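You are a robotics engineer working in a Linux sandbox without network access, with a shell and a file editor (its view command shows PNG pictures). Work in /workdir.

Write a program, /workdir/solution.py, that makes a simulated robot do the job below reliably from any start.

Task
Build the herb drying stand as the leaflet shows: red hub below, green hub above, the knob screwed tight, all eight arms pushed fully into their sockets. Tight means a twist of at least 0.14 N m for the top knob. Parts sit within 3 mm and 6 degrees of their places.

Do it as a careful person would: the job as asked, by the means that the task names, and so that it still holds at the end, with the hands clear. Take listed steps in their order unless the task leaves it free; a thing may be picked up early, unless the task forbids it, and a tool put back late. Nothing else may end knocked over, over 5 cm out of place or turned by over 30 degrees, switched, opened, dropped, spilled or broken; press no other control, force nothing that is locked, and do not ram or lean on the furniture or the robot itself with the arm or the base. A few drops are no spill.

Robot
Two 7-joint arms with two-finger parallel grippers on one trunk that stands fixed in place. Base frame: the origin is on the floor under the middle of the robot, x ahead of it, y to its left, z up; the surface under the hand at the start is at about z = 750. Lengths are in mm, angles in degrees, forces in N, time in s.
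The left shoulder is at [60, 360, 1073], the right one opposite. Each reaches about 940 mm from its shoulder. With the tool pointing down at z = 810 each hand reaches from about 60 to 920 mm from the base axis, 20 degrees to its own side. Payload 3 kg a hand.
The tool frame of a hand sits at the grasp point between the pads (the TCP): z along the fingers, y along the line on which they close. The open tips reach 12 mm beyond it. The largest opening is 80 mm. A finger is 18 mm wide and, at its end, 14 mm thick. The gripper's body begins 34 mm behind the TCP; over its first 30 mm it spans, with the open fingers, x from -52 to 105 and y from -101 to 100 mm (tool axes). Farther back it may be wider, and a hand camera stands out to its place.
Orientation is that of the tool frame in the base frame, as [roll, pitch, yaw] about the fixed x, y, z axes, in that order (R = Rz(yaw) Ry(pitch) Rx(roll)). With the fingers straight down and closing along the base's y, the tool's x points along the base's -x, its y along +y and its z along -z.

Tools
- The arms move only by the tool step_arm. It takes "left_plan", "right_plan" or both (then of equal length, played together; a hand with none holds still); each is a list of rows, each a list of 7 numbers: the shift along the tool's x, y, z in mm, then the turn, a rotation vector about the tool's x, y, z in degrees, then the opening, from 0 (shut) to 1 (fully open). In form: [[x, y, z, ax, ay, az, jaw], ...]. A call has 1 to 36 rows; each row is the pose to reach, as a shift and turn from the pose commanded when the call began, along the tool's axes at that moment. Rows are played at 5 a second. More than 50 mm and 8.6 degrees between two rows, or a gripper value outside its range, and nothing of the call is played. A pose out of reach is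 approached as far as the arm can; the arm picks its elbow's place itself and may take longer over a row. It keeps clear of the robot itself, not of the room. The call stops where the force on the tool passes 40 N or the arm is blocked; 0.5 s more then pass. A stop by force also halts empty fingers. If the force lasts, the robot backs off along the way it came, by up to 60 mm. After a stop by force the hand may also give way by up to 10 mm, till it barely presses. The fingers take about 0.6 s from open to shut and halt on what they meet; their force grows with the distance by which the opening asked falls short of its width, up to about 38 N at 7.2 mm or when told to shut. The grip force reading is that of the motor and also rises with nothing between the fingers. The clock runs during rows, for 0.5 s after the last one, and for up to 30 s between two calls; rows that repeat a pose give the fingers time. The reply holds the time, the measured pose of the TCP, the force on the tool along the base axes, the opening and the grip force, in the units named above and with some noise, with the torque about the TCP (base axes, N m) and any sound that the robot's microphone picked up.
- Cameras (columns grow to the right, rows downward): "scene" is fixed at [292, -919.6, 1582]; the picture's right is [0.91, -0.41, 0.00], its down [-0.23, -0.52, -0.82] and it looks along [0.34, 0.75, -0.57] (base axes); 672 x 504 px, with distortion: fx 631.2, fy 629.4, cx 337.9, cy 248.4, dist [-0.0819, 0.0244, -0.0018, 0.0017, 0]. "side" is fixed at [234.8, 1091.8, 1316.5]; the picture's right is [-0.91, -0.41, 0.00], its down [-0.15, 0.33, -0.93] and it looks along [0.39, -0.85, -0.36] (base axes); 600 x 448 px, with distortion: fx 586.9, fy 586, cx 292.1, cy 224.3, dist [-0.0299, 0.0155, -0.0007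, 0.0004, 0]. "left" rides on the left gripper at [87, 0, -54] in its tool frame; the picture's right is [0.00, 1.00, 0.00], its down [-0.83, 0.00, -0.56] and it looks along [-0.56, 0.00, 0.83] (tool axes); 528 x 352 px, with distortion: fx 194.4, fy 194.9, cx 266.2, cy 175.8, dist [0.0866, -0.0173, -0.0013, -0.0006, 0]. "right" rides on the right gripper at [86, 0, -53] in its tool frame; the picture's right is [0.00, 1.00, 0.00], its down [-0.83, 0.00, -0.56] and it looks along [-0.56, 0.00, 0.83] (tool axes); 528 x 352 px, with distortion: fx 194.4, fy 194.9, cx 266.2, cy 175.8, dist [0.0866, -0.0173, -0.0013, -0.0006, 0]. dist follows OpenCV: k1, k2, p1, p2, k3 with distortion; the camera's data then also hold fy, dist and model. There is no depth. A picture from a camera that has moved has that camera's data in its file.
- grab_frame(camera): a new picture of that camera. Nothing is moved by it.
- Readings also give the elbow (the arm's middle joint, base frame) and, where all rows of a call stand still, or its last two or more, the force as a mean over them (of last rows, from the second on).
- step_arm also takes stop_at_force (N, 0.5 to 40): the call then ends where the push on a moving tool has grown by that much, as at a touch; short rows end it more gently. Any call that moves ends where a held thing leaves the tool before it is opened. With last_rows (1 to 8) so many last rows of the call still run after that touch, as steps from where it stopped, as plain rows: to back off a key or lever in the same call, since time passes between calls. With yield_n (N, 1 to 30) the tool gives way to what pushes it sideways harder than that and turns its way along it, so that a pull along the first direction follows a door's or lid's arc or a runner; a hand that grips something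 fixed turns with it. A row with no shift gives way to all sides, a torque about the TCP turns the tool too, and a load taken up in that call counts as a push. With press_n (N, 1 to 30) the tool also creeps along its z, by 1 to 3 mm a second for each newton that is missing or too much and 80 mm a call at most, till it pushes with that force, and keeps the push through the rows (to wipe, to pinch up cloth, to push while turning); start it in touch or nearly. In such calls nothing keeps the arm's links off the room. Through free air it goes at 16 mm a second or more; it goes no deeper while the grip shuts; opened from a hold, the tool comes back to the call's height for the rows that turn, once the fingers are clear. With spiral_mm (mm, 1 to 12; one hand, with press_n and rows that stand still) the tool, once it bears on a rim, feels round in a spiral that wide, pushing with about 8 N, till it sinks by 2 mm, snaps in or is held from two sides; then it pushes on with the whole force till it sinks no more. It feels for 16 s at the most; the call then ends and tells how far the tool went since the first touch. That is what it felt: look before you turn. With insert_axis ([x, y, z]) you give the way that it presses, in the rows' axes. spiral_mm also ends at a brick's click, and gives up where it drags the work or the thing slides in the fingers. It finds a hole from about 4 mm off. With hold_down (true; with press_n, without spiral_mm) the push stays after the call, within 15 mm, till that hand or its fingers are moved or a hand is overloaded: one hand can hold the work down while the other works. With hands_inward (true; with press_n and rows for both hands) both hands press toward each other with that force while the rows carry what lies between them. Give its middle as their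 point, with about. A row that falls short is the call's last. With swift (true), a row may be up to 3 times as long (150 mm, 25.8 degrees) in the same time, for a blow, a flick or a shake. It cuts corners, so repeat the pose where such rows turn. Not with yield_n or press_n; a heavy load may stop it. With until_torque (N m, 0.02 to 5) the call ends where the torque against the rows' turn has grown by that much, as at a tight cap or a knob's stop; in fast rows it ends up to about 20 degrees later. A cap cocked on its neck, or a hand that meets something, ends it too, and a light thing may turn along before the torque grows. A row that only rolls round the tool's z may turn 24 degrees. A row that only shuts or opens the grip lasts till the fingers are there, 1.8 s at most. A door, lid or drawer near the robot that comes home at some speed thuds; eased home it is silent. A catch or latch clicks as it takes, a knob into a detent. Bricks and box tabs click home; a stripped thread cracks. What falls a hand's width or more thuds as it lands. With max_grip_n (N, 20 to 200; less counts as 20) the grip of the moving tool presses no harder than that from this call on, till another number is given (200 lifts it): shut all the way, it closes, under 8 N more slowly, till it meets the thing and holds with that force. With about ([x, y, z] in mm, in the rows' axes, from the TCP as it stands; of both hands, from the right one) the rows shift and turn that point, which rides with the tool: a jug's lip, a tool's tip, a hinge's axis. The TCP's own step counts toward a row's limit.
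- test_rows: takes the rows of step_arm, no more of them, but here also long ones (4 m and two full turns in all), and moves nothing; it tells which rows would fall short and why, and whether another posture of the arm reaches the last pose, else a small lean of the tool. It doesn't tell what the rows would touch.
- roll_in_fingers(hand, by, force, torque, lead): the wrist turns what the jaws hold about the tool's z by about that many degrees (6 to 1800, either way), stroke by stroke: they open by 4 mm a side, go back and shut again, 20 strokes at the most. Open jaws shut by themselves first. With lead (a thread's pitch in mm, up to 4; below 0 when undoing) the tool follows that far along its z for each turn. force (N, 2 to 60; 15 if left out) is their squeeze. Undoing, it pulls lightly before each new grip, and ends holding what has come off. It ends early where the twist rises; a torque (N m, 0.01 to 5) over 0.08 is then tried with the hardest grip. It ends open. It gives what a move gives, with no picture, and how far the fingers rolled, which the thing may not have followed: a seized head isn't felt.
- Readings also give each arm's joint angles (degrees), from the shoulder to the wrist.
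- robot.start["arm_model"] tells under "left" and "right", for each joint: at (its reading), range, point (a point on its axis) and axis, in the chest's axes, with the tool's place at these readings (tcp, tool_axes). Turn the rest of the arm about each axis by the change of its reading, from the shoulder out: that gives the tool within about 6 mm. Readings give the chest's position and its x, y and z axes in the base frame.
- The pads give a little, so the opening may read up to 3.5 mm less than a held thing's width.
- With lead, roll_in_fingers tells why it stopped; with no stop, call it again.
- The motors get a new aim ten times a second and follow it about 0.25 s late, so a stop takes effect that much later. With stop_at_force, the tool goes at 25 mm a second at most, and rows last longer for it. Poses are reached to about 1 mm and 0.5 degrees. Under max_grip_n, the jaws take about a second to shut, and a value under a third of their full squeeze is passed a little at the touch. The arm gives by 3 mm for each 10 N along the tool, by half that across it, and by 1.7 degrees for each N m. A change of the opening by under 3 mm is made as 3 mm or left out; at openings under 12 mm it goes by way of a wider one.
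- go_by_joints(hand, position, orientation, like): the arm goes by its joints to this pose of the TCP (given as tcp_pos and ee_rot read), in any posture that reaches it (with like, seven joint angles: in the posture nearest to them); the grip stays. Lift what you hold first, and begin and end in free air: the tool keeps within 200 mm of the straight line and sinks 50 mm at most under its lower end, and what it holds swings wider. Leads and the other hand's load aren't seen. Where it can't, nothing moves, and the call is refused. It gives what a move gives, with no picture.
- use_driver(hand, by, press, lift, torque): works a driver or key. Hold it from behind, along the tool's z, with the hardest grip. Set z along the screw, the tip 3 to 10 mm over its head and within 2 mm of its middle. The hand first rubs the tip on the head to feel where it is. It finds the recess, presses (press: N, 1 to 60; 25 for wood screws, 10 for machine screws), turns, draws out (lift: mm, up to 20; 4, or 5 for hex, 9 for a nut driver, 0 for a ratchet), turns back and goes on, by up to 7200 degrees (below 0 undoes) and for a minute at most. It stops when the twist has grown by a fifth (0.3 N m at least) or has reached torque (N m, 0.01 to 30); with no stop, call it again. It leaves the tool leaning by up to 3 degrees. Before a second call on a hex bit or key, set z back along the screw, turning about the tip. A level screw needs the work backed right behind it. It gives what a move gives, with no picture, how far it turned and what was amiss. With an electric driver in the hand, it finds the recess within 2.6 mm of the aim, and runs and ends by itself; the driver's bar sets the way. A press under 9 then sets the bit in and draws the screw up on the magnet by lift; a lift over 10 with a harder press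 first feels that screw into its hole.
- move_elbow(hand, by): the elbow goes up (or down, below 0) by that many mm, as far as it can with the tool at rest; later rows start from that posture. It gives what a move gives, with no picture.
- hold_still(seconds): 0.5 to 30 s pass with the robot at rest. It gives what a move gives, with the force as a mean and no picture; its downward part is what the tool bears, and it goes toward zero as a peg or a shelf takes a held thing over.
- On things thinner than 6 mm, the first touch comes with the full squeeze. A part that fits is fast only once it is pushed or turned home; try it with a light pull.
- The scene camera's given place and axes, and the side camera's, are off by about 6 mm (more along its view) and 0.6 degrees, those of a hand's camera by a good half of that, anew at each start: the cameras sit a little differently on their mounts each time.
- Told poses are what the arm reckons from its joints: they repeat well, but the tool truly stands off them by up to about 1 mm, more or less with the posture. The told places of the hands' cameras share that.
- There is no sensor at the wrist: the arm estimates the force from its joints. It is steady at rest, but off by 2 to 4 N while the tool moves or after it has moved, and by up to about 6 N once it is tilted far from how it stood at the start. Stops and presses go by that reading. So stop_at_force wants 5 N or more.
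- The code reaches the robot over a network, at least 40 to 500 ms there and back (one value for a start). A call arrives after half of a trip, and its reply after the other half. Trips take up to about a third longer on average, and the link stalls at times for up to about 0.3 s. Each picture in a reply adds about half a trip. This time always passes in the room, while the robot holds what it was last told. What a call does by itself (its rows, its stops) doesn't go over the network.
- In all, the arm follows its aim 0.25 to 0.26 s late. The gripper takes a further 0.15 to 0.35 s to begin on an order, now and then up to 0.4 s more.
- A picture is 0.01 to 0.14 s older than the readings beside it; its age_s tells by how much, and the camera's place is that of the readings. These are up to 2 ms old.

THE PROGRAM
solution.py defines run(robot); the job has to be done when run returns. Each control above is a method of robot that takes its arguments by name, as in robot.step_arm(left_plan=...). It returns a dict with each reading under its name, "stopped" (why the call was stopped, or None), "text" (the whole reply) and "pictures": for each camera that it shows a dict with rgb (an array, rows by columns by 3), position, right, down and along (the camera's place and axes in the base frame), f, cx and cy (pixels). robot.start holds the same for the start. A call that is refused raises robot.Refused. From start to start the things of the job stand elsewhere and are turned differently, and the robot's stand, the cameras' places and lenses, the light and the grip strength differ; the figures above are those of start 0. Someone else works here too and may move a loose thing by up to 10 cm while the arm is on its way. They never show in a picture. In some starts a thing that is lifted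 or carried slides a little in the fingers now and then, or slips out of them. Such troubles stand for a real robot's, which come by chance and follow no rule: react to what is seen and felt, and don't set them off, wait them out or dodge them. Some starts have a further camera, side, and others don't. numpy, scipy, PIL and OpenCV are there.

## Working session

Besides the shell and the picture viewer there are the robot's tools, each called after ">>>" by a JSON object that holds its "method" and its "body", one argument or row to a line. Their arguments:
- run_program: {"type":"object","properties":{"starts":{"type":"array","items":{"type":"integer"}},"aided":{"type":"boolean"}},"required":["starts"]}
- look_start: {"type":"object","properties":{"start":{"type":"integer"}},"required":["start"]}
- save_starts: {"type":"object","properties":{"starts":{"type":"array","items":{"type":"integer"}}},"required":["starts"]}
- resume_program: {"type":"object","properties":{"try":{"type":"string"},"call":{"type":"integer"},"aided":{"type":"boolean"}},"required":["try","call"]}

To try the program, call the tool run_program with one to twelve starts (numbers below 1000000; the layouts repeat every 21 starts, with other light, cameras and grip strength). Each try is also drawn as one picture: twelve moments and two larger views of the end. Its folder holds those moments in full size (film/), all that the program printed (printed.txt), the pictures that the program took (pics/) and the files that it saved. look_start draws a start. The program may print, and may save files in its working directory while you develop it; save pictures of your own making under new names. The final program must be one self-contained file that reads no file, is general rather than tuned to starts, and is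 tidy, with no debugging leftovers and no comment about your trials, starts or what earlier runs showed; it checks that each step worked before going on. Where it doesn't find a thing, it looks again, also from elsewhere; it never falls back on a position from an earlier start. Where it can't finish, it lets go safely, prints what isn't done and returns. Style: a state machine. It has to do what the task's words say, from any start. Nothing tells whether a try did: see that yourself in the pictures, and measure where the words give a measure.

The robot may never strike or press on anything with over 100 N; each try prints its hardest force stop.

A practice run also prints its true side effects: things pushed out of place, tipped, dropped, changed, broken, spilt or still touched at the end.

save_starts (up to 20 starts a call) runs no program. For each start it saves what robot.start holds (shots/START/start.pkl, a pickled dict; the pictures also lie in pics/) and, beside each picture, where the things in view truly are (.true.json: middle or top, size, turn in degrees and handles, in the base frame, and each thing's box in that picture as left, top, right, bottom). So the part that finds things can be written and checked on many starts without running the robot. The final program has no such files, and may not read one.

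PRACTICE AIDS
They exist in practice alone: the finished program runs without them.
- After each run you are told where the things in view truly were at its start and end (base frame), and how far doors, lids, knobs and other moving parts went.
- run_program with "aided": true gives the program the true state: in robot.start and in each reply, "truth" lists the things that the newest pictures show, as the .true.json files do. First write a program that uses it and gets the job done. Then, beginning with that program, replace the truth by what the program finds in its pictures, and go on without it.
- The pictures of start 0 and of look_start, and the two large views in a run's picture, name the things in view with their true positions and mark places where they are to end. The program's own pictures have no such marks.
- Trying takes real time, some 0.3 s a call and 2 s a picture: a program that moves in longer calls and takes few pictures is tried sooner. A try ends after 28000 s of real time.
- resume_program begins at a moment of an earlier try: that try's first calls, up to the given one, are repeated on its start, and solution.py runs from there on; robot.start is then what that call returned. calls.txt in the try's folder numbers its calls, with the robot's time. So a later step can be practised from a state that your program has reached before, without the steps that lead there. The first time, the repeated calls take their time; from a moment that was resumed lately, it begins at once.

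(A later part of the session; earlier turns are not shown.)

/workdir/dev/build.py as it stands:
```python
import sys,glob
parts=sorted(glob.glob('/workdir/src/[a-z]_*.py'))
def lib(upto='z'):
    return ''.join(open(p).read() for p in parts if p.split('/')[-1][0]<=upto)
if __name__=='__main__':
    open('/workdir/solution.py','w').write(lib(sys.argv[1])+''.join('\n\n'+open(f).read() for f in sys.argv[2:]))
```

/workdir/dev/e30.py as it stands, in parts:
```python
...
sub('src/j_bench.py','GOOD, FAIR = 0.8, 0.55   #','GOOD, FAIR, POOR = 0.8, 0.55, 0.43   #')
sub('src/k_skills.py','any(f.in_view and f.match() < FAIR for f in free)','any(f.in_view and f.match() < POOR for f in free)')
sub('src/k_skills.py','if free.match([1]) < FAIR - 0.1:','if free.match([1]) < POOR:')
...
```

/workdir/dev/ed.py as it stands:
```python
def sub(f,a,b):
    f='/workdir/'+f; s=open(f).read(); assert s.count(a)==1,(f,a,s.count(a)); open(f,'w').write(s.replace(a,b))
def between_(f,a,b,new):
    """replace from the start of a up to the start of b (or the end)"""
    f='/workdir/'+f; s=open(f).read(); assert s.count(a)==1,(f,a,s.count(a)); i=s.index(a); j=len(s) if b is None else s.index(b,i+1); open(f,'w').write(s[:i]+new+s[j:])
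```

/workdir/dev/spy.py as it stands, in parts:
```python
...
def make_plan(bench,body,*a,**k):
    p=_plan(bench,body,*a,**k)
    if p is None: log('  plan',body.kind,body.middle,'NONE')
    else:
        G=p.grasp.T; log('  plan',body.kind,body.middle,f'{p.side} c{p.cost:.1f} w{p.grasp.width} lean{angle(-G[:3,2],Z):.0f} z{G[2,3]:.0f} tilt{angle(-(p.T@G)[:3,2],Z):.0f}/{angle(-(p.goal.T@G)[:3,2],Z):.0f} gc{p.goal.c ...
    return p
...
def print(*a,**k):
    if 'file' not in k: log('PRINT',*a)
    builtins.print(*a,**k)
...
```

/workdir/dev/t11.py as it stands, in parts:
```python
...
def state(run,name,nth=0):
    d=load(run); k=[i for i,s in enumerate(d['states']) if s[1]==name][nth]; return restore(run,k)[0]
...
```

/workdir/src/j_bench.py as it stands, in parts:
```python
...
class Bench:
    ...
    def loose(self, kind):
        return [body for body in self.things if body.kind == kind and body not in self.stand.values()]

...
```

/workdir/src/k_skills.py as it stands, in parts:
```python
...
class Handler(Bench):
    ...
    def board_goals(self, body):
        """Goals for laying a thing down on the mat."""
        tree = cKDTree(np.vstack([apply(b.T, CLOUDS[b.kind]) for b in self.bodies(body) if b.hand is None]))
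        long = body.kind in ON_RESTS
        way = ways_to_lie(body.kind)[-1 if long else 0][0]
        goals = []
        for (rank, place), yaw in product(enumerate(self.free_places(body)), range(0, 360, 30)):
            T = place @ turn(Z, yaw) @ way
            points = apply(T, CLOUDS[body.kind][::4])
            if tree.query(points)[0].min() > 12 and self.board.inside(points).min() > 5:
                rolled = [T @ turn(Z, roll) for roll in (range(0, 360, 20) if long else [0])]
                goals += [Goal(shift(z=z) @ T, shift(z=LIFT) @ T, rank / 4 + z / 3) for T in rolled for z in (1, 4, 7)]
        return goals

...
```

```bash
cd /workdir/dev && python3 - <<'EOF'
from ed import *
sub('src/k_skills.py','for z in (1, 4, 7)]','for z in range(1, 14, 3)]')
EOF
cat > t16.py <<'EOF'
from t11 import *
import time
job=state('029_start1','recover',0); body=job.loose('green')[0]
t=time.time(); p=make_plan(job,body,job.board_goals(body)); print(p.cost,p.goal.T[:3,3],p.goal.cost,time.time()-t)
EOF
OMP_NUM_THREADS=1 timeout 570 python3 t16.py; cd /workdir; python3 dev/build.py z dev/spy.py; python3 dev/names.py
```

```text
6.494962184259952 [ 634.52 -127.63  769.  ] 3.3333333333333335 3.4584107398986816
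unused local c hit
unused local q1 postures
unused local q2 postures
unused local q3 postures
unused local start play
unused local jaw play
unused local pace go
unused local swing go
unused local rest go
unused local rows still
unused local carried __init__
unused local balls __init__
unused local T shifted
unused local points find_board
unused local T lying
unused local under spot
unused local tilt spot
unused local rolls recognise
unused local view best_of
unused local board best_of
unused local kind best_of
unused local known best_of
unused local board look_alikes
unused local eye look_alikes
unused local middle look_alikes
unused local base around
unused local width around
unused local cost around
unused local depth around
unused local lean lambda
unused local host seat_goals
unused local axes lambda
unused local skip bodies
unused local kind loose
unused local middle overview
unused local y free_places
unused local rank board_goals
unused local others foot_goals
unused local axes wish
unused local free leans
unused local edge leans
unused local roll slide
unused local green screw_knob
unused local rig survey
unused {'in_socket'}
unknown self attrs {'THICKNESS'}
unused methods {'reply'}
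long [(451, 121), (536, 122), (634, 127), (635, 126), (713, 122), (737, 122), (750, 123), (793, 122), (822, 121), (856, 123), (899, 122), (977, 134), (1059, 121), (1136, 130), (1441, 131), (1451, 123), (1538, 123), (1592, 131), (1655, 125), (1743, 122), (1919, 121), (2046, 121)]
2144 lines
```

>>> {"method": "run_program", "body": {
  "starts": [22,25,26,27,28,29,31,32,33,34,15,19]
}}

```text
start 22: the program ran to its end; ended at 1615 s after 618 calls; force stops 0; side effects: none; picture: runs/030_start22/film.png
truly, at the start (base frame, mm): herb stand post middle [850.0, 191.0, 782.0], turned 160.0 degrees; hub spacer middle [645.0, -20.0, 774.0], turned -124.0 degrees; drying arm middle [770.0, 195.0, 773.0], turned 0.0 degrees; drying arm middle [724.0, 195.0, 773.0], turned 0.0 degrees; drying arm middle [678.0, 195.0, 773.0], turned 0.0 degrees; drying arm middle [632.0, 195.0, 773.0], turned 0.0 degrees; red hub middle [739.0, -167.0, 772.0], turned 87.0 degrees; drying arm middle [770.0, -295.0, 773.0], turned 0.0 degrees; drying arm middle [724.0, -295.0, 773.0], turned 0.0 degrees; drying arm middle [678.0, -295.0, 773.0], turned 0.0 degrees; drying arm middle [632.0, -295.0, 773.0], turned 0.0 degrees; green hub middle [901.0, -289.0, 769.0], turned 2.0 degrees; top knob middle [826.0, -144.0, 775.0], turned -149.0 degrees; herb stand work board middle [740.0, -50.0, 765.0], turned -90.0 degrees; herb stand foot middle [790.0, -50.0, 773.0], turned -90.0 degrees
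truly, at the end (base frame, mm): herb stand post middle [751.0, -51.0, 876.0], turned -110.0 degrees; hub spacer middle [751.0, -51.0, 933.0], turned -100.0 degrees; drying arm middle [780.0, 27.0, 917.0], turned -16.0 degrees; drying arm middle [673.0, -22.0, 917.0], turned 65.0 degrees; drying arm middle [826.0, -15.0, 973.0], turned -39.0 degrees; drying arm middle [714.0, 24.0, 973.0], turned 51.0 degrees; red hub middle [751.0, -51.0, 905.0], turned 70.0 degrees; drying arm middle [829.0, -80.0, 917.0], turned 65.0 degrees; drying arm middle [722.0, -129.0, 917.0], turned -25.0 degrees; drying arm middle [787.0, -126.0, 973.0], turned 0.0 degrees; drying arm middle [676.0, -87.0, 973.0], turned -92.0 degrees; green hub middle [751.0, -51.0, 961.0], turned 161.0 degrees; top knob middle [751.0, -51.0, 990.0], turned -12.0 degrees
truly, parts that move: kitchen scale tare button slides from 0 (shut) to 2 (open) mm: -0 at the start, -0 to -0 on the way, -0 at the end
post: in place
red: in place
spacer: in place
green: in place
knob: in place
knob: tight
red arm 1: in place
red arm 2: in place
red arm 3: in place
red arm 4: in place
green arm 1: in place
green arm 2: in place
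green arm 3: in place
green arm 4: in place
The stand is built.

start 25: the program ran to its end; ended at 1630 s after 677 calls; force stops 0; side effects: none; picture: runs/030_start25/film.png
truly, at the start (base frame, mm): herb stand post middle [850.0, 191.0, 782.0], turned 161.0 degrees; hub spacer middle [610.0, -2.0, 774.0], turned -74.0 degrees; drying arm middle [770.0, 195.0, 773.0], turned 0.0 degrees; drying arm middle [724.0, 195.0, 773.0], turned 0.0 degrees; drying arm middle [678.0, 195.0, 773.0], turned 0.0 degrees; drying arm middle [632.0, 195.0, 773.0], turned 0.0 degrees; red hub middle [900.0, -201.0, 769.0], turned -30.0 degrees; drying arm middle [770.0, -295.0, 773.0], turned 0.0 degrees; drying arm middle [724.0, -295.0, 773.0], turned 0.0 degrees; drying arm middle [678.0, -295.0, 773.0], turned 0.0 degrees; drying arm middle [632.0, -295.0, 773.0], turned 0.0 degrees; green hub middle [882.0, -345.0, 772.0], turned -83.0 degrees; top knob middle [733.0, -149.0, 775.0], turned 138.0 degrees; herb stand work board middle [740.0, -50.0, 765.0], turned -90.0 degrees
truly, at the end (base frame, mm): herb stand post middle [752.0, -51.0, 876.0], turned -111.0 degrees; hub spacer middle [753.0, -52.0, 933.0], turned -35.0 degrees; drying arm middle [784.0, 26.0, 918.0], turned -14.0 degrees; drying arm middle [676.0, -20.0, 918.0], turned 66.0 degrees; drying arm middle [829.0, -18.0, 973.0], turned -41.0 degrees; drying arm middle [719.0, 25.0, 973.0], turned 49.0 degrees; red hub middle [753.0, -51.0, 905.0], turned -112.0 degrees; drying arm middle [830.0, -82.0, 917.0], turned 63.0 degrees; drying arm middle [721.0, -128.0, 917.0], turned -33.0 degrees; drying arm middle [786.0, -128.0, 973.0], turned 2.0 degrees; drying arm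 middle [676.0, -85.0, 974.0], turned -85.0 degrees; green hub middle [752.0, -51.0, 961.0], turned -21.0 degrees; top knob middle [752.0, -51.0, 990.0], turned -50.0 degrees
post: in place
fetch: the red is no longer where it was
red: in place
spacer: in place
green: in place
fetch: the right hand was held up lifting the knob: stopped in row 3 (right hand): the held thing left the tool; the commanded pose is now the measured one
knob: in place
knob: tight
red arm 1: in place
red arm 2: in place
red arm 3: in place
red arm 4: in place
green arm 1: in place
green arm 2: in place
green arm 3: in place
green arm 4: in place
The stand is built.

start 26: the program ran to its end; ended at 735 s after 307 calls; force stops 0; side effects: none; picture: runs/030_start26/film.png
truly, at the start (base frame, mm): herb stand post middle [850.0, 91.0, 782.0], turned 157.0 degrees; hub spacer middle [616.0, -152.0, 774.0], turned 54.0 degrees; drying arm middle [770.0, 95.0, 773.0], turned 0.0 degrees; drying arm middle [724.0, 95.0, 773.0], turned 0.0 degrees; drying arm middle [678.0, 95.0, 773.0], turned 0.0 degrees; drying arm middle [632.0, 95.0, 773.0], turned 0.0 degrees; red hub middle [838.0, -300.0, 772.0], turned -45.0 degrees; drying arm middle [770.0, -395.0, 773.0], turned 0.0 degrees; drying arm middle [724.0, -395.0, 773.0], turned 0.0 degrees; drying arm middle [678.0, -395.0, 773.0], turned 0.0 degrees; drying arm middle [632.0, -395.0, 773.0], turned 0.0 degrees; green hub middle [908.0, -440.0, 767.0], turned 16.0 degrees; top knob middle [679.0, -287.0, 775.0], turned 159.0 degrees
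truly, at the end (base frame, mm): herb stand post middle [850.0, 91.0, 782.0], turned 101.0 degrees; hub spacer middle [616.0, -152.0, 774.0], turned 54.0 degrees; drying arm middle [770.0, 95.0, 773.0], turned 0.0 degrees; drying arm middle [724.0, 95.0, 773.0], turned 0.0 degrees; drying arm middle [678.0, 95.0, 773.0], turned 0.0 degrees; drying arm middle [632.0, 95.0, 773.0], turned 0.0 degrees; red hub middle [838.0, -300.0, 772.0], turned -45.0 degrees; drying arm middle [770.0, -395.0, 773.0], turned 0.0 degrees; drying arm middle [724.0, -395.0, 773.0], turned 0.0 degrees; drying arm middle [678.0, -395.0, 773.0], turned 0.0 degrees; drying arm middle [632.0, -395.0, 773.0], turned 0.0 degrees; green hub middle [635.0, -529.0, 772.0], turned 150.0 degrees; top knob middle [679.0, -287.0, 775.0], turned 159.0 degrees; wooden storage tray middle [840.0, -475.0, 644.0], turned -90.0 degrees; kitchen scale middle [950.0, -755.0, 769.0], turned -90.0 degrees; herb stand foot middle [751.0, -152.0, 773.0], turned -106.0 degrees
truly, parts that move: kitchen scale tare button slides from 0 (shut) to 2 (open) mm: -0 at the start, -0 to -0 on the way, -0 at the end
fetch: the post is not to be found
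fetch: the post is not to be found
fetch: the post is not to be found
fetch: the post is not to be found
fetch: the post is not to be found

start 27: the program ran to its end; ended at 1587 s after 636 calls; force stops 0; side effects: none; picture: runs/030_start27/film.png
truly, at the start (base frame, mm): herb stand post middle [850.0, 241.0, 782.0], turned 158.0 degrees; hub spacer middle [659.0, -6.0, 774.0], turned -29.0 degrees; drying arm middle [770.0, 245.0, 773.0], turned 0.0 degrees; drying arm middle [724.0, 245.0, 773.0], turned 0.0 degrees; drying arm middle [678.0, 245.0, 773.0], turned 0.0 degrees; drying arm middle [632.0, 245.0, 773.0], turned 0.0 degrees; red hub middle [903.0, -122.0, 768.0], turned 83.0 degrees; drying arm middle [770.0, -245.0, 773.0], turned 0.0 degrees; drying arm middle [724.0, -245.0, 773.0], turned 0.0 degrees; drying arm middle [678.0, -245.0, 773.0], turned 0.0 degrees; drying arm middle [632.0, -245.0, 773.0], turned 0.0 degrees; green hub middle [854.0, -308.0, 772.0], turned 56.0 degrees; top knob middle [682.0, -138.0, 775.0], turned -9.0 degrees
truly, at the end (base frame, mm): herb stand post middle [756.0, -14.0, 876.0], turned -106.0 degrees; hub spacer middle [756.0, -13.0, 933.0], turned -14.0 degrees; drying arm middle [778.0, 67.0, 918.0], turned -9.0 degrees; drying arm middle [676.0, 9.0, 918.0], turned 71.0 degrees; drying arm middle [829.0, 27.0, 974.0], turned -42.0 degrees; drying arm middle [715.0, 59.0, 973.0], turned 54.0 degrees; red hub middle [756.0, -13.0, 905.0], turned 75.0 degrees; drying arm middle [734.0, -94.0, 917.0], turned -20.0 degrees; drying arm middle [836.0, -36.0, 917.0], turned 70.0 degrees; drying arm middle [797.0, -86.0, 974.0], turned 10.0 degrees; drying arm middle [683.0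, -54.0, 973.0], turned -86.0 degrees; green hub middle [756.0, -14.0, 961.0], turned 74.0 degrees; top knob middle [756.0, -14.0, 990.0], turned 163.0 degrees
truly, parts that move: white tart box right front ear turns from 90 (shut) to 0 (open) degrees: -0 at the start, -0 to -0 on the way, -0 at the end; white tart box right side turns from 90 (shut) to 0 (open) degrees: 0 at the start, 0 to 0 on the way, 0 at the end; white tart box right back ear turns from 90 (shut) to 0 (open) degrees: 0 at the start, 0 to 0 on the way, 0 at the end; kitchen scale tare button slides from 0 (shut) to 2 (open) mm: -0 at the start, -0 to -0 on the way, -0 at the end
post: in place
red: in place
fetch: the spacer is no longer where it was
spacer: in place
green: in place
knob: in place
knob: tight
red arm 1: in place
red arm 2: in place
red arm 3: in place
red arm 4: in place
green arm 1: in place
green arm 2: in place
green arm 3: in place
green arm 4: in place
The stand is built.

start 28: the program ran to its end; ended at 578 s after 262 calls; force stops 0; side effects: none; picture: runs/030_start28/film.png
truly, at the start (base frame, mm): herb stand post middle [850.0, 291.0, 782.0], turned 155.0 degrees; hub spacer middle [638.0, 70.0, 774.0], turned -172.0 degrees; drying arm middle [770.0, 295.0, 773.0], turned 0.0 degrees; drying arm middle [724.0, 295.0, 773.0], turned 0.0 degrees; drying arm middle [678.0, 295.0, 773.0], turned 0.0 degrees; drying arm middle [632.0, 295.0, 773.0], turned 0.0 degrees; red hub middle [658.0, -23.0, 772.0], turned 117.0 degrees; drying arm middle [770.0, -195.0, 773.0], turned 0.0 degrees; drying arm middle [724.0, -195.0, 773.0], turned 0.0 degrees; drying arm middle [678.0, -195.0, 773.0], turned 0.0 degrees; drying arm middle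 [632.0, -195.0, 773.0], turned 0.0 degrees; green hub middle [837.0, -295.0, 772.0], turned 29.0 degrees; top knob middle [908.0, 85.0, 766.0], turned 142.0 degrees; herb stand work board middle [740.0, 50.0, 765.0], turned -90.0 degrees
truly, at the end (base frame, mm): herb stand post middle [752.0, 50.0, 876.0], turned -67.0 degrees; hub spacer middle [753.0, 51.0, 933.0], turned 158.0 degrees; drying arm middle [770.0, 295.0, 773.0], turned 0.0 degrees; drying arm middle [724.0, 295.0, 773.0], turned 0.0 degrees; drying arm middle [678.0, 295.0, 773.0], turned 0.0 degrees; drying arm middle [632.0, 295.0, 773.0], turned 0.0 degrees; red hub middle [753.0, 50.0, 905.0], turned 113.0 degrees; drying arm middle [770.0, -195.0, 773.0], turned 0.0 degrees; drying arm middle [724.0, -195.0, 773.0], turned 0.0 degrees; drying arm middle [678.0, -195.0, 773.0], turned 0.0 degrees; drying arm middle [632.0, -195.0, 773.0], turned 0.0 degrees; green hub middle [752.0, 50.0, 961.0], turned 23.0 degrees; top knob middle [908.0, 85.0, 766.0], turned 142.0 degrees; herb stand foot middle [752.0, 50.0, 773.0], turned -66.0 degrees; herb stand work board middle [740.0, 50.0, 765.0], turned -90.0 degrees; herb stand leaflet middle [1078.0, 159.0, 883.0], turned -81.0 degrees
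truly, parts that move: kitchen scale tare button slides from 0 (shut) to 2 (open) mm: -0 at the start, -0 to -0 on the way, -0 at the end
post: in place
red: in place
spacer: in place
green: in place
fetch: the knob lies where no hand can take it
fetch: the knob lies where no hand can take it
fetch: the knob lies where no hand can take it
fetch: the knob lies where no hand can take it
fetch: the knob lies where no hand can take it

start 29: the program ran to its end; ended at 1520 s after 625 calls; force stops 0; side effects: none; picture: runs/030_start29/film.png
truly, at the start (base frame, mm): herb stand post middle [850.0, 291.0, 782.0], turned 158.0 degrees; hub spacer middle [630.0, 47.0, 774.0], turned 47.0 degrees; drying arm middle [770.0, 295.0, 773.0], turned 0.0 degrees; drying arm middle [724.0, 295.0, 773.0], turned 0.0 degrees; drying arm middle [678.0, 295.0, 773.0], turned 0.0 degrees; drying arm middle [632.0, 295.0, 773.0], turned 0.0 degrees; red hub middle [858.0, -90.0, 772.0], turned 159.0 degrees; drying arm middle [770.0, -195.0, 773.0], turned 0.0 degrees; drying arm middle [724.0, -195.0, 773.0], turned 0.0 degrees; drying arm middle [678.0, -195.0, 773.0], turned 0.0 degrees; drying arm middle [632.0, -195.0, 773.0], turned 0.0 degrees; green hub middle [901.0, -226.0, 769.0], turned 122.0 degrees; top knob middle [662.0, -91.0, 775.0], turned -34.0 degrees; herb stand work board middle [740.0, 50.0, 765.0], turned -90.0 degrees; herb stand foot middle [790.0, 50.0, 773.0], turned -90.0 degrees
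truly, at the end (base frame, mm): herb stand post middle [752.0, 50.0, 876.0], turned 25.0 degrees; hub spacer middle [753.0, 50.0, 933.0], turned 73.0 degrees; drying arm middle [828.0, 84.0, 917.0], turned -61.0 degrees; drying arm middle [718.0, 126.0, 917.0], turned 28.0 degrees; drying arm middle [781.0, 128.0, 973.0], turned 2.0 degrees; drying arm middle [674.0, 78.0, 974.0], turned 87.0 degrees; red hub middle [752.0, 50.0, 905.0], turned 114.0 degrees; drying arm middle [787.0, -26.0, 918.0], turned 15.0 degrees; drying arm middle [676.0, 16.0, 917.0], turned -61.0 degrees; drying arm middle [831.0, 22.0, 973.0], turned 50.0 degrees; drying arm middle [724.0, -28.0, 973.0], turned -45.0 degrees; green hub middle [752.0, 50.0, 961.0], turned -65.0 degrees; top knob middle [752.0, 50.0, 990.0], turned -152.0 degrees
truly, parts that move: kitchen scale tare button slides from 0 (shut) to 2 (open) mm: -0 at the start, -0 to -0 on the way, -0 at the end
post: in place
red: in place
spacer: in place
green: in place
knob: in place
knob: tight
red arm 1: in place
red arm 2: in place
red arm 3: in place
red arm 4: in place
green arm 1: in place
green arm 2: in place
green arm 3: in place
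green arm 4: in place
The stand is built.

start 31: the program ran to its end; ended at 1514 s after 598 calls; force stops 0; side effects: none; picture: runs/030_start31/film.png
truly, at the start (base frame, mm): herb stand post middle [850.0, 191.0, 782.0], turned 158.0 degrees; hub spacer middle [607.0, -62.0, 774.0], turned -23.0 degrees; drying arm middle [770.0, 195.0, 773.0], turned 0.0 degrees; drying arm middle [724.0, 195.0, 773.0], turned 0.0 degrees; drying arm middle [678.0, 195.0, 773.0], turned 0.0 degrees; drying arm middle [632.0, 195.0, 773.0], turned 0.0 degrees; red hub middle [843.0, -174.0, 772.0], turned -18.0 degrees; drying arm middle [770.0, -295.0, 773.0], turned 0.0 degrees; drying arm middle [724.0, -295.0, 773.0], turned 0.0 degrees; drying arm middle [678.0, -295.0, 773.0], turned 0.0 degrees; drying arm middle [632.0, -295.0, 773.0], turned 0.0 degrees; green hub middle [888.0, -347.0, 772.0], turned -63.0 degrees; top knob middle [649.0, -120.0, 775.0], turned 28.0 degrees; herb stand work board middle [740.0, -50.0, 765.0], turned -90.0 degrees
truly, at the end (base frame, mm): herb stand post middle [753.0, -50.0, 876.0], turned -110.0 degrees; hub spacer middle [752.0, -50.0, 933.0], turned -13.0 degrees; drying arm middle [783.0, 27.0, 918.0], turned -13.0 degrees; drying arm middle [675.0, -20.0, 917.0], turned 65.0 degrees; drying arm middle [828.0, -15.0, 973.0], turned -43.0 degrees; drying arm middle [717.0, 26.0, 973.0], turned 48.0 degrees; red hub middle [753.0, -50.0, 905.0], turned -21.0 degrees; drying arm middle [830.0, -81.0, 917.0], turned 64.0 degrees; drying arm middle [722.0, -128.0, 918.0], turned -30.0 degrees; drying arm middle [788.0, -125.0, 973.0], turned 1.0 degrees; drying arm middle [677.0, -85.0, 973.0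], turned -88.0 degrees; green hub middle [753.0, -50.0, 961.0], turned -20.0 degrees; top knob middle [753.0, -50.0, 990.0], turned -96.0 degrees
post: in place
red: in place
spacer: in place
green: in place
knob: in place
knob: tight
red arm 1: in place
red arm 2: in place
red arm 3: in place
red arm 4: in place
green arm 1: in place
green arm 2: in place
green arm 3: in place
green arm 4: in place
The stand is built.

start 32: the program ran to its end; ended at 1535 s after 652 calls; force stops 0; side effects: none; picture: runs/030_start32/film.png
truly, at the start (base frame, mm): herb stand post middle [850.0, 91.0, 782.0], turned 159.0 degrees; hub spacer middle [617.0, -138.0, 774.0], turned -120.0 degrees; drying arm middle [770.0, 95.0, 773.0], turned 0.0 degrees; drying arm middle [724.0, 95.0, 773.0], turned 0.0 degrees; drying arm middle [678.0, 95.0, 773.0], turned 0.0 degrees; drying arm middle [632.0, 95.0, 773.0], turned 0.0 degrees; red hub middle [903.0, -272.0, 768.0], turned 179.0 degrees; drying arm middle [770.0, -395.0, 773.0], turned 0.0 degrees; drying arm middle [724.0, -395.0, 773.0], turned 0.0 degrees; drying arm middle [678.0, -395.0, 773.0], turned 0.0 degrees; drying arm middle [632.0, -395.0, 773.0], turned 0.0 degrees; green hub middle [847.0, -455.0, 772.0], turned 167.0 degrees; top knob middle [721.0, -274.0, 775.0], turned 52.0 degrees
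truly, at the end (base frame, mm): herb stand post middle [752.0, -150.0, 876.0], turned -100.0 degrees; hub spacer middle [752.0, -150.0, 933.0], turned -101.0 degrees; drying arm middle [768.0, -69.0, 917.0], turned -6.0 degrees; drying arm middle [705.0, -82.0, 973.0], turned -134.0 degrees; drying arm middle [821.0, -103.0, 974.0], turned -38.0 degrees; drying arm middle [671.0, -135.0, 918.0], turned -99.0 degrees; red hub middle [752.0, -150.0, 905.0], turned -11.0 degrees; drying arm middle [834.0, -166.0, 917.0], turned 75.0 degrees; drying arm middle [737.0, -232.0, 917.0], turned -22.0 degrees; drying arm middle [800.0, -219.0, 973.0], turned 9.0 degrees; drying arm middle [684.0, -198.0, 974.0], turned -76.0 degrees; green hub middle [752.0, -150.0, 961.0], turned 170.0 degrees; top knob middle [752.0, -150.0, 990.0], turned -167.0 degrees
truly, parts that move: kitchen scale tare button slides from 0 (shut) to 2 (open) mm: -0 at the start, -0 to -0 on the way, -0 at the end
post: in place
red: in place
spacer: in place
green: in place
knob: in place
knob: tight
red arm 1: in place
red arm 2: in place
red arm 3: in place
red arm 4: in place
green arm 1: in place
put_in: the left arm did not get through: stopped (left hand): the held thing left the tool; the commanded pose is now the measured one
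green arm 2: in place
green arm 3: in place
green arm 4: in place
The stand is built.

start 33: the program ran to its end; ended at 1393 s after 599 calls; force stops 0; side effects: none; picture: runs/030_start33/film.png
truly, at the start (base frame, mm): herb stand post middle [850.0, 191.0, 782.0], turned 158.0 degrees; hub spacer middle [617.0, -47.0, 774.0], turned -42.0 degrees; drying arm middle [770.0, 195.0, 773.0], turned 0.0 degrees; drying arm middle [724.0, 195.0, 773.0], turned 0.0 degrees; drying arm middle [678.0, 195.0, 773.0], turned 0.0 degrees; drying arm middle [632.0, 195.0, 773.0], turned 0.0 degrees; red hub middle [880.0, -184.0, 772.0], turned 80.0 degrees; drying arm middle [770.0, -295.0, 773.0], turned 0.0 degrees; drying arm middle [724.0, -295.0, 773.0], turned 0.0 degrees; drying arm middle [678.0, -295.0, 773.0], turned 0.0 degrees; drying arm middle [632.0, -295.0, 773.0], turned 0.0 degrees; green hub middle [856.0, -390.0, 772.0], turned -94.0 degrees; top knob middle [637.0, -118.0, 775.0], turned 102.0 degrees; herb stand work board middle [740.0, -50.0, 765.0], turned -90.0 degrees; herb stand foot middle [790.0, -50.0, 773.0], turned -90.0 degrees
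truly, at the end (base frame, mm): herb stand post middle [750.0, -51.0, 876.0], turned -109.0 degrees; hub spacer middle [751.0, -50.0, 933.0], turned -31.0 degrees; drying arm middle [778.0, 28.0, 918.0], turned -11.0 degrees; drying arm middle [672.0, -23.0, 917.0], turned 66.0 degrees; drying arm middle [826.0, -14.0, 973.0], turned -39.0 degrees; drying arm middle [714.0, 24.0, 973.0], turned 51.0 degrees; red hub middle [751.0, -51.0, 905.0], turned 71.0 degrees; drying arm middle [830.0, -78.0, 917.0], turned 66.0 degrees; drying arm middle [724.0, -129.0, 917.0], turned -25.0 degrees; drying arm middle [787.0, -126.0, 974.0], turned 11.0 degrees; drying arm middle [676.0, -87.0, 973.0], turned -85.0 degrees; green hub middle [751.0, -51.0, 961.0], turned -109.0 degrees; top knob middle [750.0, -51.0, 990.0], turned -133.0 degrees
truly, parts that move: kitchen scale tare button slides from 0 (shut) to 2 (open) mm: -0 at the start, -0 to -0 on the way, -0 at the end
post: in place
red: in place
spacer: in place
green: in place
knob: in place
knob: tight
red arm 1: in place
red arm 2: in place
red arm 3: in place
red arm 4: in place
green arm 1: in place
green arm 2: in place
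green arm 3: in place
green arm 4: in place
The stand is built.

start 34: the program ran to its end; ended at 1412 s after 589 calls; force stops 0; side effects: none; picture: runs/030_start34/film.png
truly, at the start (base frame, mm): herb stand post middle [850.0, 241.0, 782.0], turned 147.0 degrees; hub spacer middle [655.0, 40.0, 774.0], turned -90.0 degrees; drying arm middle [770.0, 245.0, 773.0], turned 0.0 degrees; drying arm middle [724.0, 245.0, 773.0], turned 0.0 degrees; drying arm middle [678.0, 245.0, 773.0], turned 0.0 degrees; drying arm middle [632.0, 245.0, 773.0], turned 0.0 degrees; red hub middle [635.0, -114.0, 772.0], turned 85.0 degrees; drying arm middle [770.0, -245.0, 773.0], turned 0.0 degrees; drying arm middle [724.0, -245.0, 773.0], turned 0.0 degrees; drying arm middle [678.0, -245.0, 773.0], turned 0.0 degrees; drying arm middle [632.0, -245.0, 773.0], turned 0.0 degrees; green hub middle [752.0, -367.0, 772.0], turned 161.0 degrees; top knob middle [719.0, -149.0, 775.0], turned 85.0 degrees; herb stand work board middle [740.0, 0.0, 765.0], turned -90.0 degrees; herb stand foot middle [790.0, 0.0, 773.0], turned -90.0 degrees
truly, at the end (base frame, mm): herb stand post middle [754.0, 12.0, 876.0], turned -104.0 degrees; hub spacer middle [754.0, 11.0, 933.0], turned -89.0 degrees; drying arm middle [775.0, 92.0, 917.0], turned -10.0 degrees; drying arm middle [826.0, 54.0, 973.0], turned -37.0 degrees; drying arm middle [674.0, 32.0, 918.0], turned 73.0 degrees; drying arm middle [712.0, 83.0, 974.0], turned 50.0 degrees; red hub middle [754.0, 11.0, 905.0], turned 76.0 degrees; drying arm middle [835.0, -9.0, 917.0], turned 71.0 degrees; drying arm middle [734.0, -69.0, 917.0], turned -19.0 degrees; drying arm middle [796.0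, -60.0, 974.0], turned 14.0 degrees; drying arm middle [682.0, -31.0, 974.0], turned -98.0 degrees; green hub middle [754.0, 12.0, 961.0], turned 166.0 degrees; top knob middle [754.0, 12.0, 990.0], turned -163.0 degrees
truly, parts that move: kitchen scale tare button slides from 0 (shut) to 2 (open) mm: -0 at the start, -0 to -0 on the way, -0 at the end
post: in place
red: in place
spacer: in place
green: in place
knob: in place
knob: tight
red arm 1: in place
red arm 2: in place
red arm 3: in place
red arm 4: in place
green arm 1: in place
green arm 2: in place
green arm 3: in place
green arm 4: in place
The stand is built.

start 15: the program ran to its end; ended at 564 s after 285 calls; force stops 0; side effects: none; picture: runs/030_start15/film.png
truly, at the start (base frame, mm): herb stand post middle [850.0, 141.0, 782.0], turned 157.0 degrees; hub spacer middle [648.0, -136.0, 774.0], turned -112.0 degrees; drying arm middle [770.0, 145.0, 773.0], turned 0.0 degrees; drying arm middle [724.0, 145.0, 773.0], turned 0.0 degrees; drying arm middle [678.0, 145.0, 773.0], turned 0.0 degrees; drying arm middle [632.0, 145.0, 773.0], turned 0.0 degrees; red hub middle [838.0, -250.0, 772.0], turned -45.0 degrees; drying arm middle [770.0, -345.0, 773.0], turned 0.0 degrees; drying arm middle [724.0, -345.0, 773.0], turned 0.0 degrees; drying arm middle [678.0, -345.0, 773.0], turned 0.0 degrees; drying arm middle [632.0, -345.0, 773.0], turned 0.0 degrees; green hub middle [911.0, -418.0, 765.0], turned 80.0 degrees; top knob middle [691.0, -231.0, 775.0], turned 174.0 degrees; herb stand work board middle [740.0, -100.0, 765.0], turned -90.0 degrees
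truly, at the end (base frame, mm): herb stand post middle [752.0, -100.0, 876.0], turned 77.0 degrees; hub spacer middle [752.0, -100.0, 933.0], turned -107.0 degrees; drying arm middle [770.0, 145.0, 773.0], turned 0.0 degrees; drying arm middle [724.0, 145.0, 773.0], turned 0.0 degrees; drying arm middle [678.0, 145.0, 773.0], turned 0.0 degrees; drying arm middle [632.0, 145.0, 773.0], turned 0.0 degrees; red hub middle [752.0, -100.0, 905.0], turned -10.0 degrees; drying arm middle [770.0, -345.0, 773.0], turned 0.0 degrees; drying arm middle [724.0, -345.0, 773.0], turned 0.0 degrees; drying arm middle [678.0, -345.0, 773.0], turned 0.0 degrees; drying arm middle [632.0, -345.0, 773.0], turned 0.0 degrees; green hub middle [645.0, -478.0, 772.0], turned 91.0 degrees; top knob middle [691.0, -231.0, 775.0], turned 174.0 degrees; kitchen scale tare button middle [864.0, -760.0, 779.0], slid to -0.0 (shut 0.0, open 2.0); kitchen scale middle [950.0, -705.0, 769.0], turned -90.0 degrees; herb stand work board middle [740.0, -100.0, 765.0], turned -90.0 degrees
truly, parts that move: kitchen scale tare button slides from 0 (shut) to 2 (open) mm: -0 at the start, -0 to -0 on the way, -0 at the end
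gather: the green lies where no hand can take it
gather: the green lies where no hand can take it
put_in: the post does not go in
post: in place
red: in place
spacer: in place
fetch: the right hand was held up lifting the green: stopped in row 4 (right hand): the held thing left the tool; the commanded pose is now the measured one

start 19: the program ran to its end; ended at 1462 s after 620 calls; force stops 0; side effects: none; picture: runs/030_start19/film.png
truly, at the start (base frame, mm): herb stand post middle [850.0, 291.0, 782.0], turned 158.0 degrees; hub spacer middle [616.0, 56.0, 774.0], turned 5.0 degrees; drying arm middle [770.0, 295.0, 773.0], turned 0.0 degrees; drying arm middle [724.0, 295.0, 773.0], turned 0.0 degrees; drying arm middle [678.0, 295.0, 773.0], turned 0.0 degrees; drying arm middle [632.0, 295.0, 773.0], turned 0.0 degrees; red hub middle [845.0, -91.0, 772.0], turned -157.0 degrees; drying arm middle [770.0, -195.0, 773.0], turned 0.0 degrees; drying arm middle [724.0, -195.0, 773.0], turned 0.0 degrees; drying arm middle [678.0, -195.0, 773.0], turned 0.0 degrees; drying arm middle [632.0, -195.0, 773.0], turned 0.0 degrees; green hub middle [906.0, -268.0, 768.0], turned -26.0 degrees; top knob middle [687.0, -84.0, 775.0], turned 31.0 degrees; herb stand work board middle [740.0, 50.0, 765.0], turned -90.0 degrees; herb stand foot middle [790.0, 50.0, 773.0], turned -90.0 degrees
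truly, at the end (base frame, mm): herb stand post middle [751.0, 50.0, 876.0], turned 23.0 degrees; hub spacer middle [752.0, 50.0, 933.0], turned 27.0 degrees; drying arm middle [828.0, 83.0, 917.0], turned -62.0 degrees; drying arm middle [719.0, 127.0, 917.0], turned 28.0 degrees; drying arm middle [782.0, 128.0, 974.0], turned -3.0 degrees; drying arm middle [674.0, 81.0, 973.0], turned 93.0 degrees; red hub middle [752.0, 50.0, 905.0], turned -157.0 degrees; drying arm middle [785.0, -26.0, 917.0], turned 19.0 degrees; drying arm middle [675.0, 17.0, 917.0], turned -62.0 degrees; drying arm middle [720.0, -27.0, 974.0], turned -40.0 degrees; drying arm middle [829.0, 19.0, 973.0], turned 43.0 degrees; green hub middle [751.0, 50.0, 961.0], turned -67.0 degrees; top knob middle [751.0, 50.0, 990.0], turned 152.0 degrees
post: in place
red: in place
spacer: in place
green: in place
knob: in place
knob: tight
red arm 1: in place
red arm 2: in place
red arm 3: in place
red arm 4: in place
green arm 1: in place
green arm 2: in place
green arm 3: in place
green arm 4: in place
The stand is built.
```

```bash
cd /workdir/runs; sed -n 1,200p 030_start26/log.txt | cut -c1-250 | awk '/== fetch/{c++} c<=1' | tail -60
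```

```text
[ 448| 168.3|c53|v16]   located green [ 906.84 -440.53  767.73] [0.28 0.01 0.96]
[ 458| 168.3|c53|v16]   plan green [ 906.84 -440.53  767.73] right c6.5 w17.6 lean28 z16 tilt12/28 gc3.3
[ 462| 177.7|c56|v17]   measure green [16, 17] 0.91 [279 203] [ 0.06 -0.17  0.36  0.38  0.43  0.21]
[ 465| 183.3|c59|v17]   took 17.2 38.3
[ 469| 186.2|c61|v18]   measure green [18] 0.65 [116] [-0.53  0.05  0.06 -0.18  0.97  0.24]
[ 485| 199.6|c66|v18] == fetch post
[ 489| 199.6|c66|v18]   vantage right n6 far277 rise86 head-46 lean27 4.7s
[ 497| 206.6|c70|v19] stock [('foot', 751, -152, 770), ('red', 838, -302, 771), ('green', 635, -530, 782), ('spacer', 616, -153, 772), ('knob', 679, -289, 776), ('arm', 632, -397, 773), ('arm', 678, -397, 773), ('arm', 770, -396, 773), ('arm', 724, -
[ 500| 206.6|c70|v19]   vantage right n6 far278 rise88 head-164 lean29 2.8s
[ 505| 211.3|c72|v20] stock [('foot', 751, -152, 770), ('red', 838, -302, 771), ('green', 635, -530, 782), ('spacer', 616, -153, 772), ('knob', 679, -289, 776), ('arm', 632, -397, 773), ('arm', 678, -397, 773), ('arm', 770, -396, 773), ('arm', 724, -
[ 509| 211.3|c72|v20]   vantage right n6 far252 rise85 head141 lean43 4.2s
[ 514| 216.1|c74|v21] stock [('foot', 751, -152, 770), ('red', 838, -302, 771), ('green', 635, -530, 782), ('spacer', 616, -153, 772), ('knob', 679, -289, 776), ('arm', 632, -397, 773), ('arm', 678, -397, 773), ('arm', 770, -396, 773), ('arm', 724, -
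[ 517| 216.1|c74|v21]   vantage right n6 far274 rise78 head-148 lean24 3.6s
[ 525| 220.7|c76|v22] stock [('foot', 751, -152, 770), ('red', 838, -302, 771), ('green', 635, -530, 782), ('spacer', 616, -153, 772), ('knob', 679, -289, 776), ('arm', 632, -397, 773), ('arm', 678, -397, 773), ('arm', 770, -396, 773), ('arm', 724, -
[ 529| 220.7|c76|v22]   vantage right n6 far302 rise84 head45 lean28 3.9s
[ 538| 224.9|c78|v23] stock [('foot', 751, -152, 770), ('red', 838, -302, 771), ('green', 635, -530, 782), ('spacer', 616, -153, 772), ('knob', 679, -289, 776), ('arm', 632, -397, 773), ('arm', 678, -397, 773), ('arm', 770, -396, 773), ('arm', 724, -
[ 540| 224.9|c78|v23]   vantage right n6 far264 rise83 head126 lean35 2.7s
[ 545| 229.2|c80|v24] stock [('foot', 751, -152, 770), ('red', 838, -302, 771), ('green', 635, -530, 782), ('spacer', 616, -153, 772), ('knob', 679, -289, 776), ('arm', 632, -397, 773), ('arm', 678, -397, 773), ('arm', 770, -396, 773), ('arm', 724, -
[ 547| 229.2|c80|v24]   vantage right n6 far269 rise84 head-54 lean25 1.7s
[ 551| 234.2|c82|v25] stock [('foot', 751, -152, 770), ('red', 838, -302, 771), ('green', 635, -530, 782), ('spacer', 616, -153, 772), ('knob', 679, -289, 776), ('arm', 632, -397, 773), ('arm', 678, -397, 773), ('arm', 770, -396, 773), ('arm', 724, -
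[ 557| 234.2|c82|v25]   vantage right n6 far260 rise75 head-54 lean19 5.8s
[ 564| 238.3|c84|v26] stock [('foot', 751, -152, 770), ('red', 838, -302, 771), ('green', 635, -530, 782), ('spacer', 616, -153, 772), ('knob', 679, -289, 776), ('arm', 632, -397, 773), ('arm', 678, -397, 773), ('arm', 770, -396, 773), ('arm', 724, -
[ 568| 238.3|c84|v26]   vantage right n6 far262 rise82 head19 lean33 4.1s
[ 576| 242.5|c86|v27] stock [('foot', 751, -152, 770), ('red', 838, -302, 771), ('green', 635, -530, 782), ('spacer', 616, -153, 772), ('knob', 679, -289, 776), ('arm', 632, -397, 773), ('arm', 678, -397, 773), ('arm', 770, -396, 773), ('arm', 724, -
[ 581| 242.5|c86|v27]   vantage right n6 far293 rise78 head-112 lean20 4.5s
[ 588| 246.7|c88|v28] stock [('foot', 751, -152, 770), ('red', 838, -302, 771), ('green', 635, -530, 782), ('spacer', 616, -153, 772), ('knob', 679, -289, 776), ('arm', 632, -397, 773), ('arm', 678, -397, 773), ('arm', 770, -396, 773), ('arm', 724, -
[ 594| 246.7|c88|v28]   vantage right n6 far254 rise84 head-91 lean17 5.2s
[ 600| 251.6|c90|v29] stock [('foot', 751, -152, 770), ('red', 838, -302, 771), ('green', 635, -530, 782), ('spacer', 616, -153, 772), ('knob', 679, -289, 776), ('arm', 632, -397, 773), ('arm', 678, -397, 773), ('arm', 770, -396, 773), ('arm', 724, -
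[ 603| 251.6|c90|v29]   vantage right n6 far276 rise86 head-58 lean36 2.6s
[ 609| 255.8|c92|v30] stock [('foot', 751, -152, 770), ('red', 838, -302, 771), ('green', 635, -530, 782), ('spacer', 616, -153, 772), ('knob', 679, -289, 776), ('arm', 632, -397, 773), ('arm', 678, -397, 773), ('arm', 770, -396, 773), ('arm', 724, -
[ 615| 255.8|c92|v30]   vantage right n6 far274 rise82 head46 lean29 5.8s
[ 624| 261.5|c94|v31] stock [('foot', 751, -152, 770), ('red', 838, -302, 771), ('green', 635, -530, 782), ('spacer', 616, -153, 772), ('knob', 679, -289, 776), ('arm', 632, -397, 773), ('arm', 678, -397, 773), ('arm', 770, -396, 773), ('arm', 724, -
[ 629| 261.5|c94|v31]   vantage right n6 far255 rise89 head-150 lean26 5.3s
[ 638| 266.9|c96|v32] stock [('foot', 751, -152, 770), ('red', 838, -302, 771), ('green', 635, -530, 782), ('spacer', 616, -153, 772), ('knob', 679, -289, 776), ('arm', 632, -397, 773), ('arm', 678, -397, 773), ('arm', 770, -396, 773), ('arm', 724, -
[ 643| 266.9|c96|v32]   vantage right n6 far275 rise82 head41 lean33 4.4s
[ 648| 271.2|c98|v33] stock [('foot', 751, -152, 770), ('red', 838, -302, 771), ('green', 635, -530, 782), ('spacer', 616, -153, 772), ('knob', 679, -289, 776), ('arm', 632, -397, 773), ('arm', 678, -397, 773), ('arm', 770, -396, 773), ('arm', 724, -
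[ 653| 271.2|c98|v33]   vantage right n6 far271 rise81 head-113 lean26 5.1s
[ 660| 275.9|c100|v34] stock [('foot', 751, -152, 770), ('red', 838, -302, 771), ('green', 635, -530, 782), ('spacer', 616, -153, 772), ('knob', 679, -289, 776), ('arm', 632, -397, 773), ('arm', 678, -397, 773), ('arm', 770, -396, 773), ('arm', 724, 
[ 665| 275.9|c100|v34]   vantage right n6 far263 rise79 head-135 lean24 5.1s
[ 673| 280.3|c102|v35] stock [('foot', 751, -152, 770), ('red', 838, -302, 771), ('green', 635, -530, 782), ('spacer', 616, -153, 772), ('knob', 679, -289, 776), ('arm', 632, -397, 773), ('arm', 678, -397, 773), ('arm', 770, -396, 773), ('arm', 724, 
[ 679| 280.3|c102|v35]   vantage right n6 far266 rise80 head0 lean24 6.5s
[ 687| 285.4|c104|v36] stock [('foot', 751, -152, 770), ('red', 838, -302, 771), ('green', 635, -530, 782), ('spacer', 616, -153, 772), ('knob', 679, -289, 776), ('arm', 632, -397, 773), ('arm', 678, -397, 773), ('arm', 770, -396, 773), ('arm', 724, 
[ 687| 285.4|c104|v36] PRINT fetch: the post is not to be found
[ 687| 285.4|c104|v36] == recover post
[ 689| 285.4|c104|v36]   vantage right n6 far192 rise60 head-93 lean1 2.4s
[ 691| 290.1|c106|v37]   measure foot [37] 0.99 [215] [ 0.18 -0.73  0.13  0.11  0.47 -0.28]
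[ 692| 290.1|c106|v37]   measure foot [37] 0.99 [216] [-0.01  0.02  0.4   0.49 -0.15  0.1 ]
[ 697| 290.1|c106|v37]   vantage right n6 far191 rise57 head126 lean8 5.8s
[ 701| 296.6|c108|v38]   measure foot [37, 38] 0.99 [216 219] [-0.18  0.05 -0.   -0.44 -0.29 -0.05]
[ 702| 296.6|c108|v38]   measure foot [37, 38] 0.99 [216 219] [ 0.01 -0.01  0.25 -0.11 -0.3  -0.  ]
[ 708| 296.6|c108|v38]   vantage right n6 far193 rise55 head23 lean16 6.7s
[ 712| 301.2|c110|v39]   measure foot [37, 38, 39] 0.96 [216 219 204] [-0.19  0.25  0.19 -0.07  0.4   0.16]
[ 713| 301.2|c110|v39]   measure foot [37, 38, 39] 0.96 [216 219 204] [-0.01 -0.    0.37 -0.05  0.17  0.02]
[ 725| 301.2|c110|v39]   in joint post 0.02 -0.4
[ 728| 301.2|c110|v39]   vantage right n6 far261 rise82 head-59 lean31 2.9s
[ 737| 306.8|c112|v40] stock [('foot', 751, -152, 769), ('red', 838, -302, 771), ('green', 635, -530, 782), ('spacer', 616, -153, 772), ('knob', 679, -289, 776), ('arm', 632, -397, 773), ('arm', 678, -397, 773), ('arm', 770, -396, 773), ('arm', 724, 
[ 743| 306.8|c112|v40]   vantage right n6 far251 rise86 head-136 lean25 5.8s
[ 751| 311.8|c114|v41] stock [('foot', 751, -152, 769), ('red', 838, -302, 771), ('green', 635, -530, 782), ('spacer', 616, -153, 772), ('knob', 679, -289, 776), ('arm', 632, -397, 773), ('arm', 678, -397, 773), ('arm', 770, -396, 773), ('arm', 724, 
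[ 754| 311.8|c114|v41]   vantage right n6 far285 rise79 head-135 lean35 2.9s
[ 758| 316.0|c116|v42] stock [('foot', 751, -152, 769), ('red', 838, -302, 771), ('green', 635, -530, 782), ('spacer', 616, -153, 772), ('knob', 679, -289, 776), ('arm', 632, -397, 773), ('arm', 678, -397, 773), ('arm', 770, -396, 773), ('arm', 724, 
```

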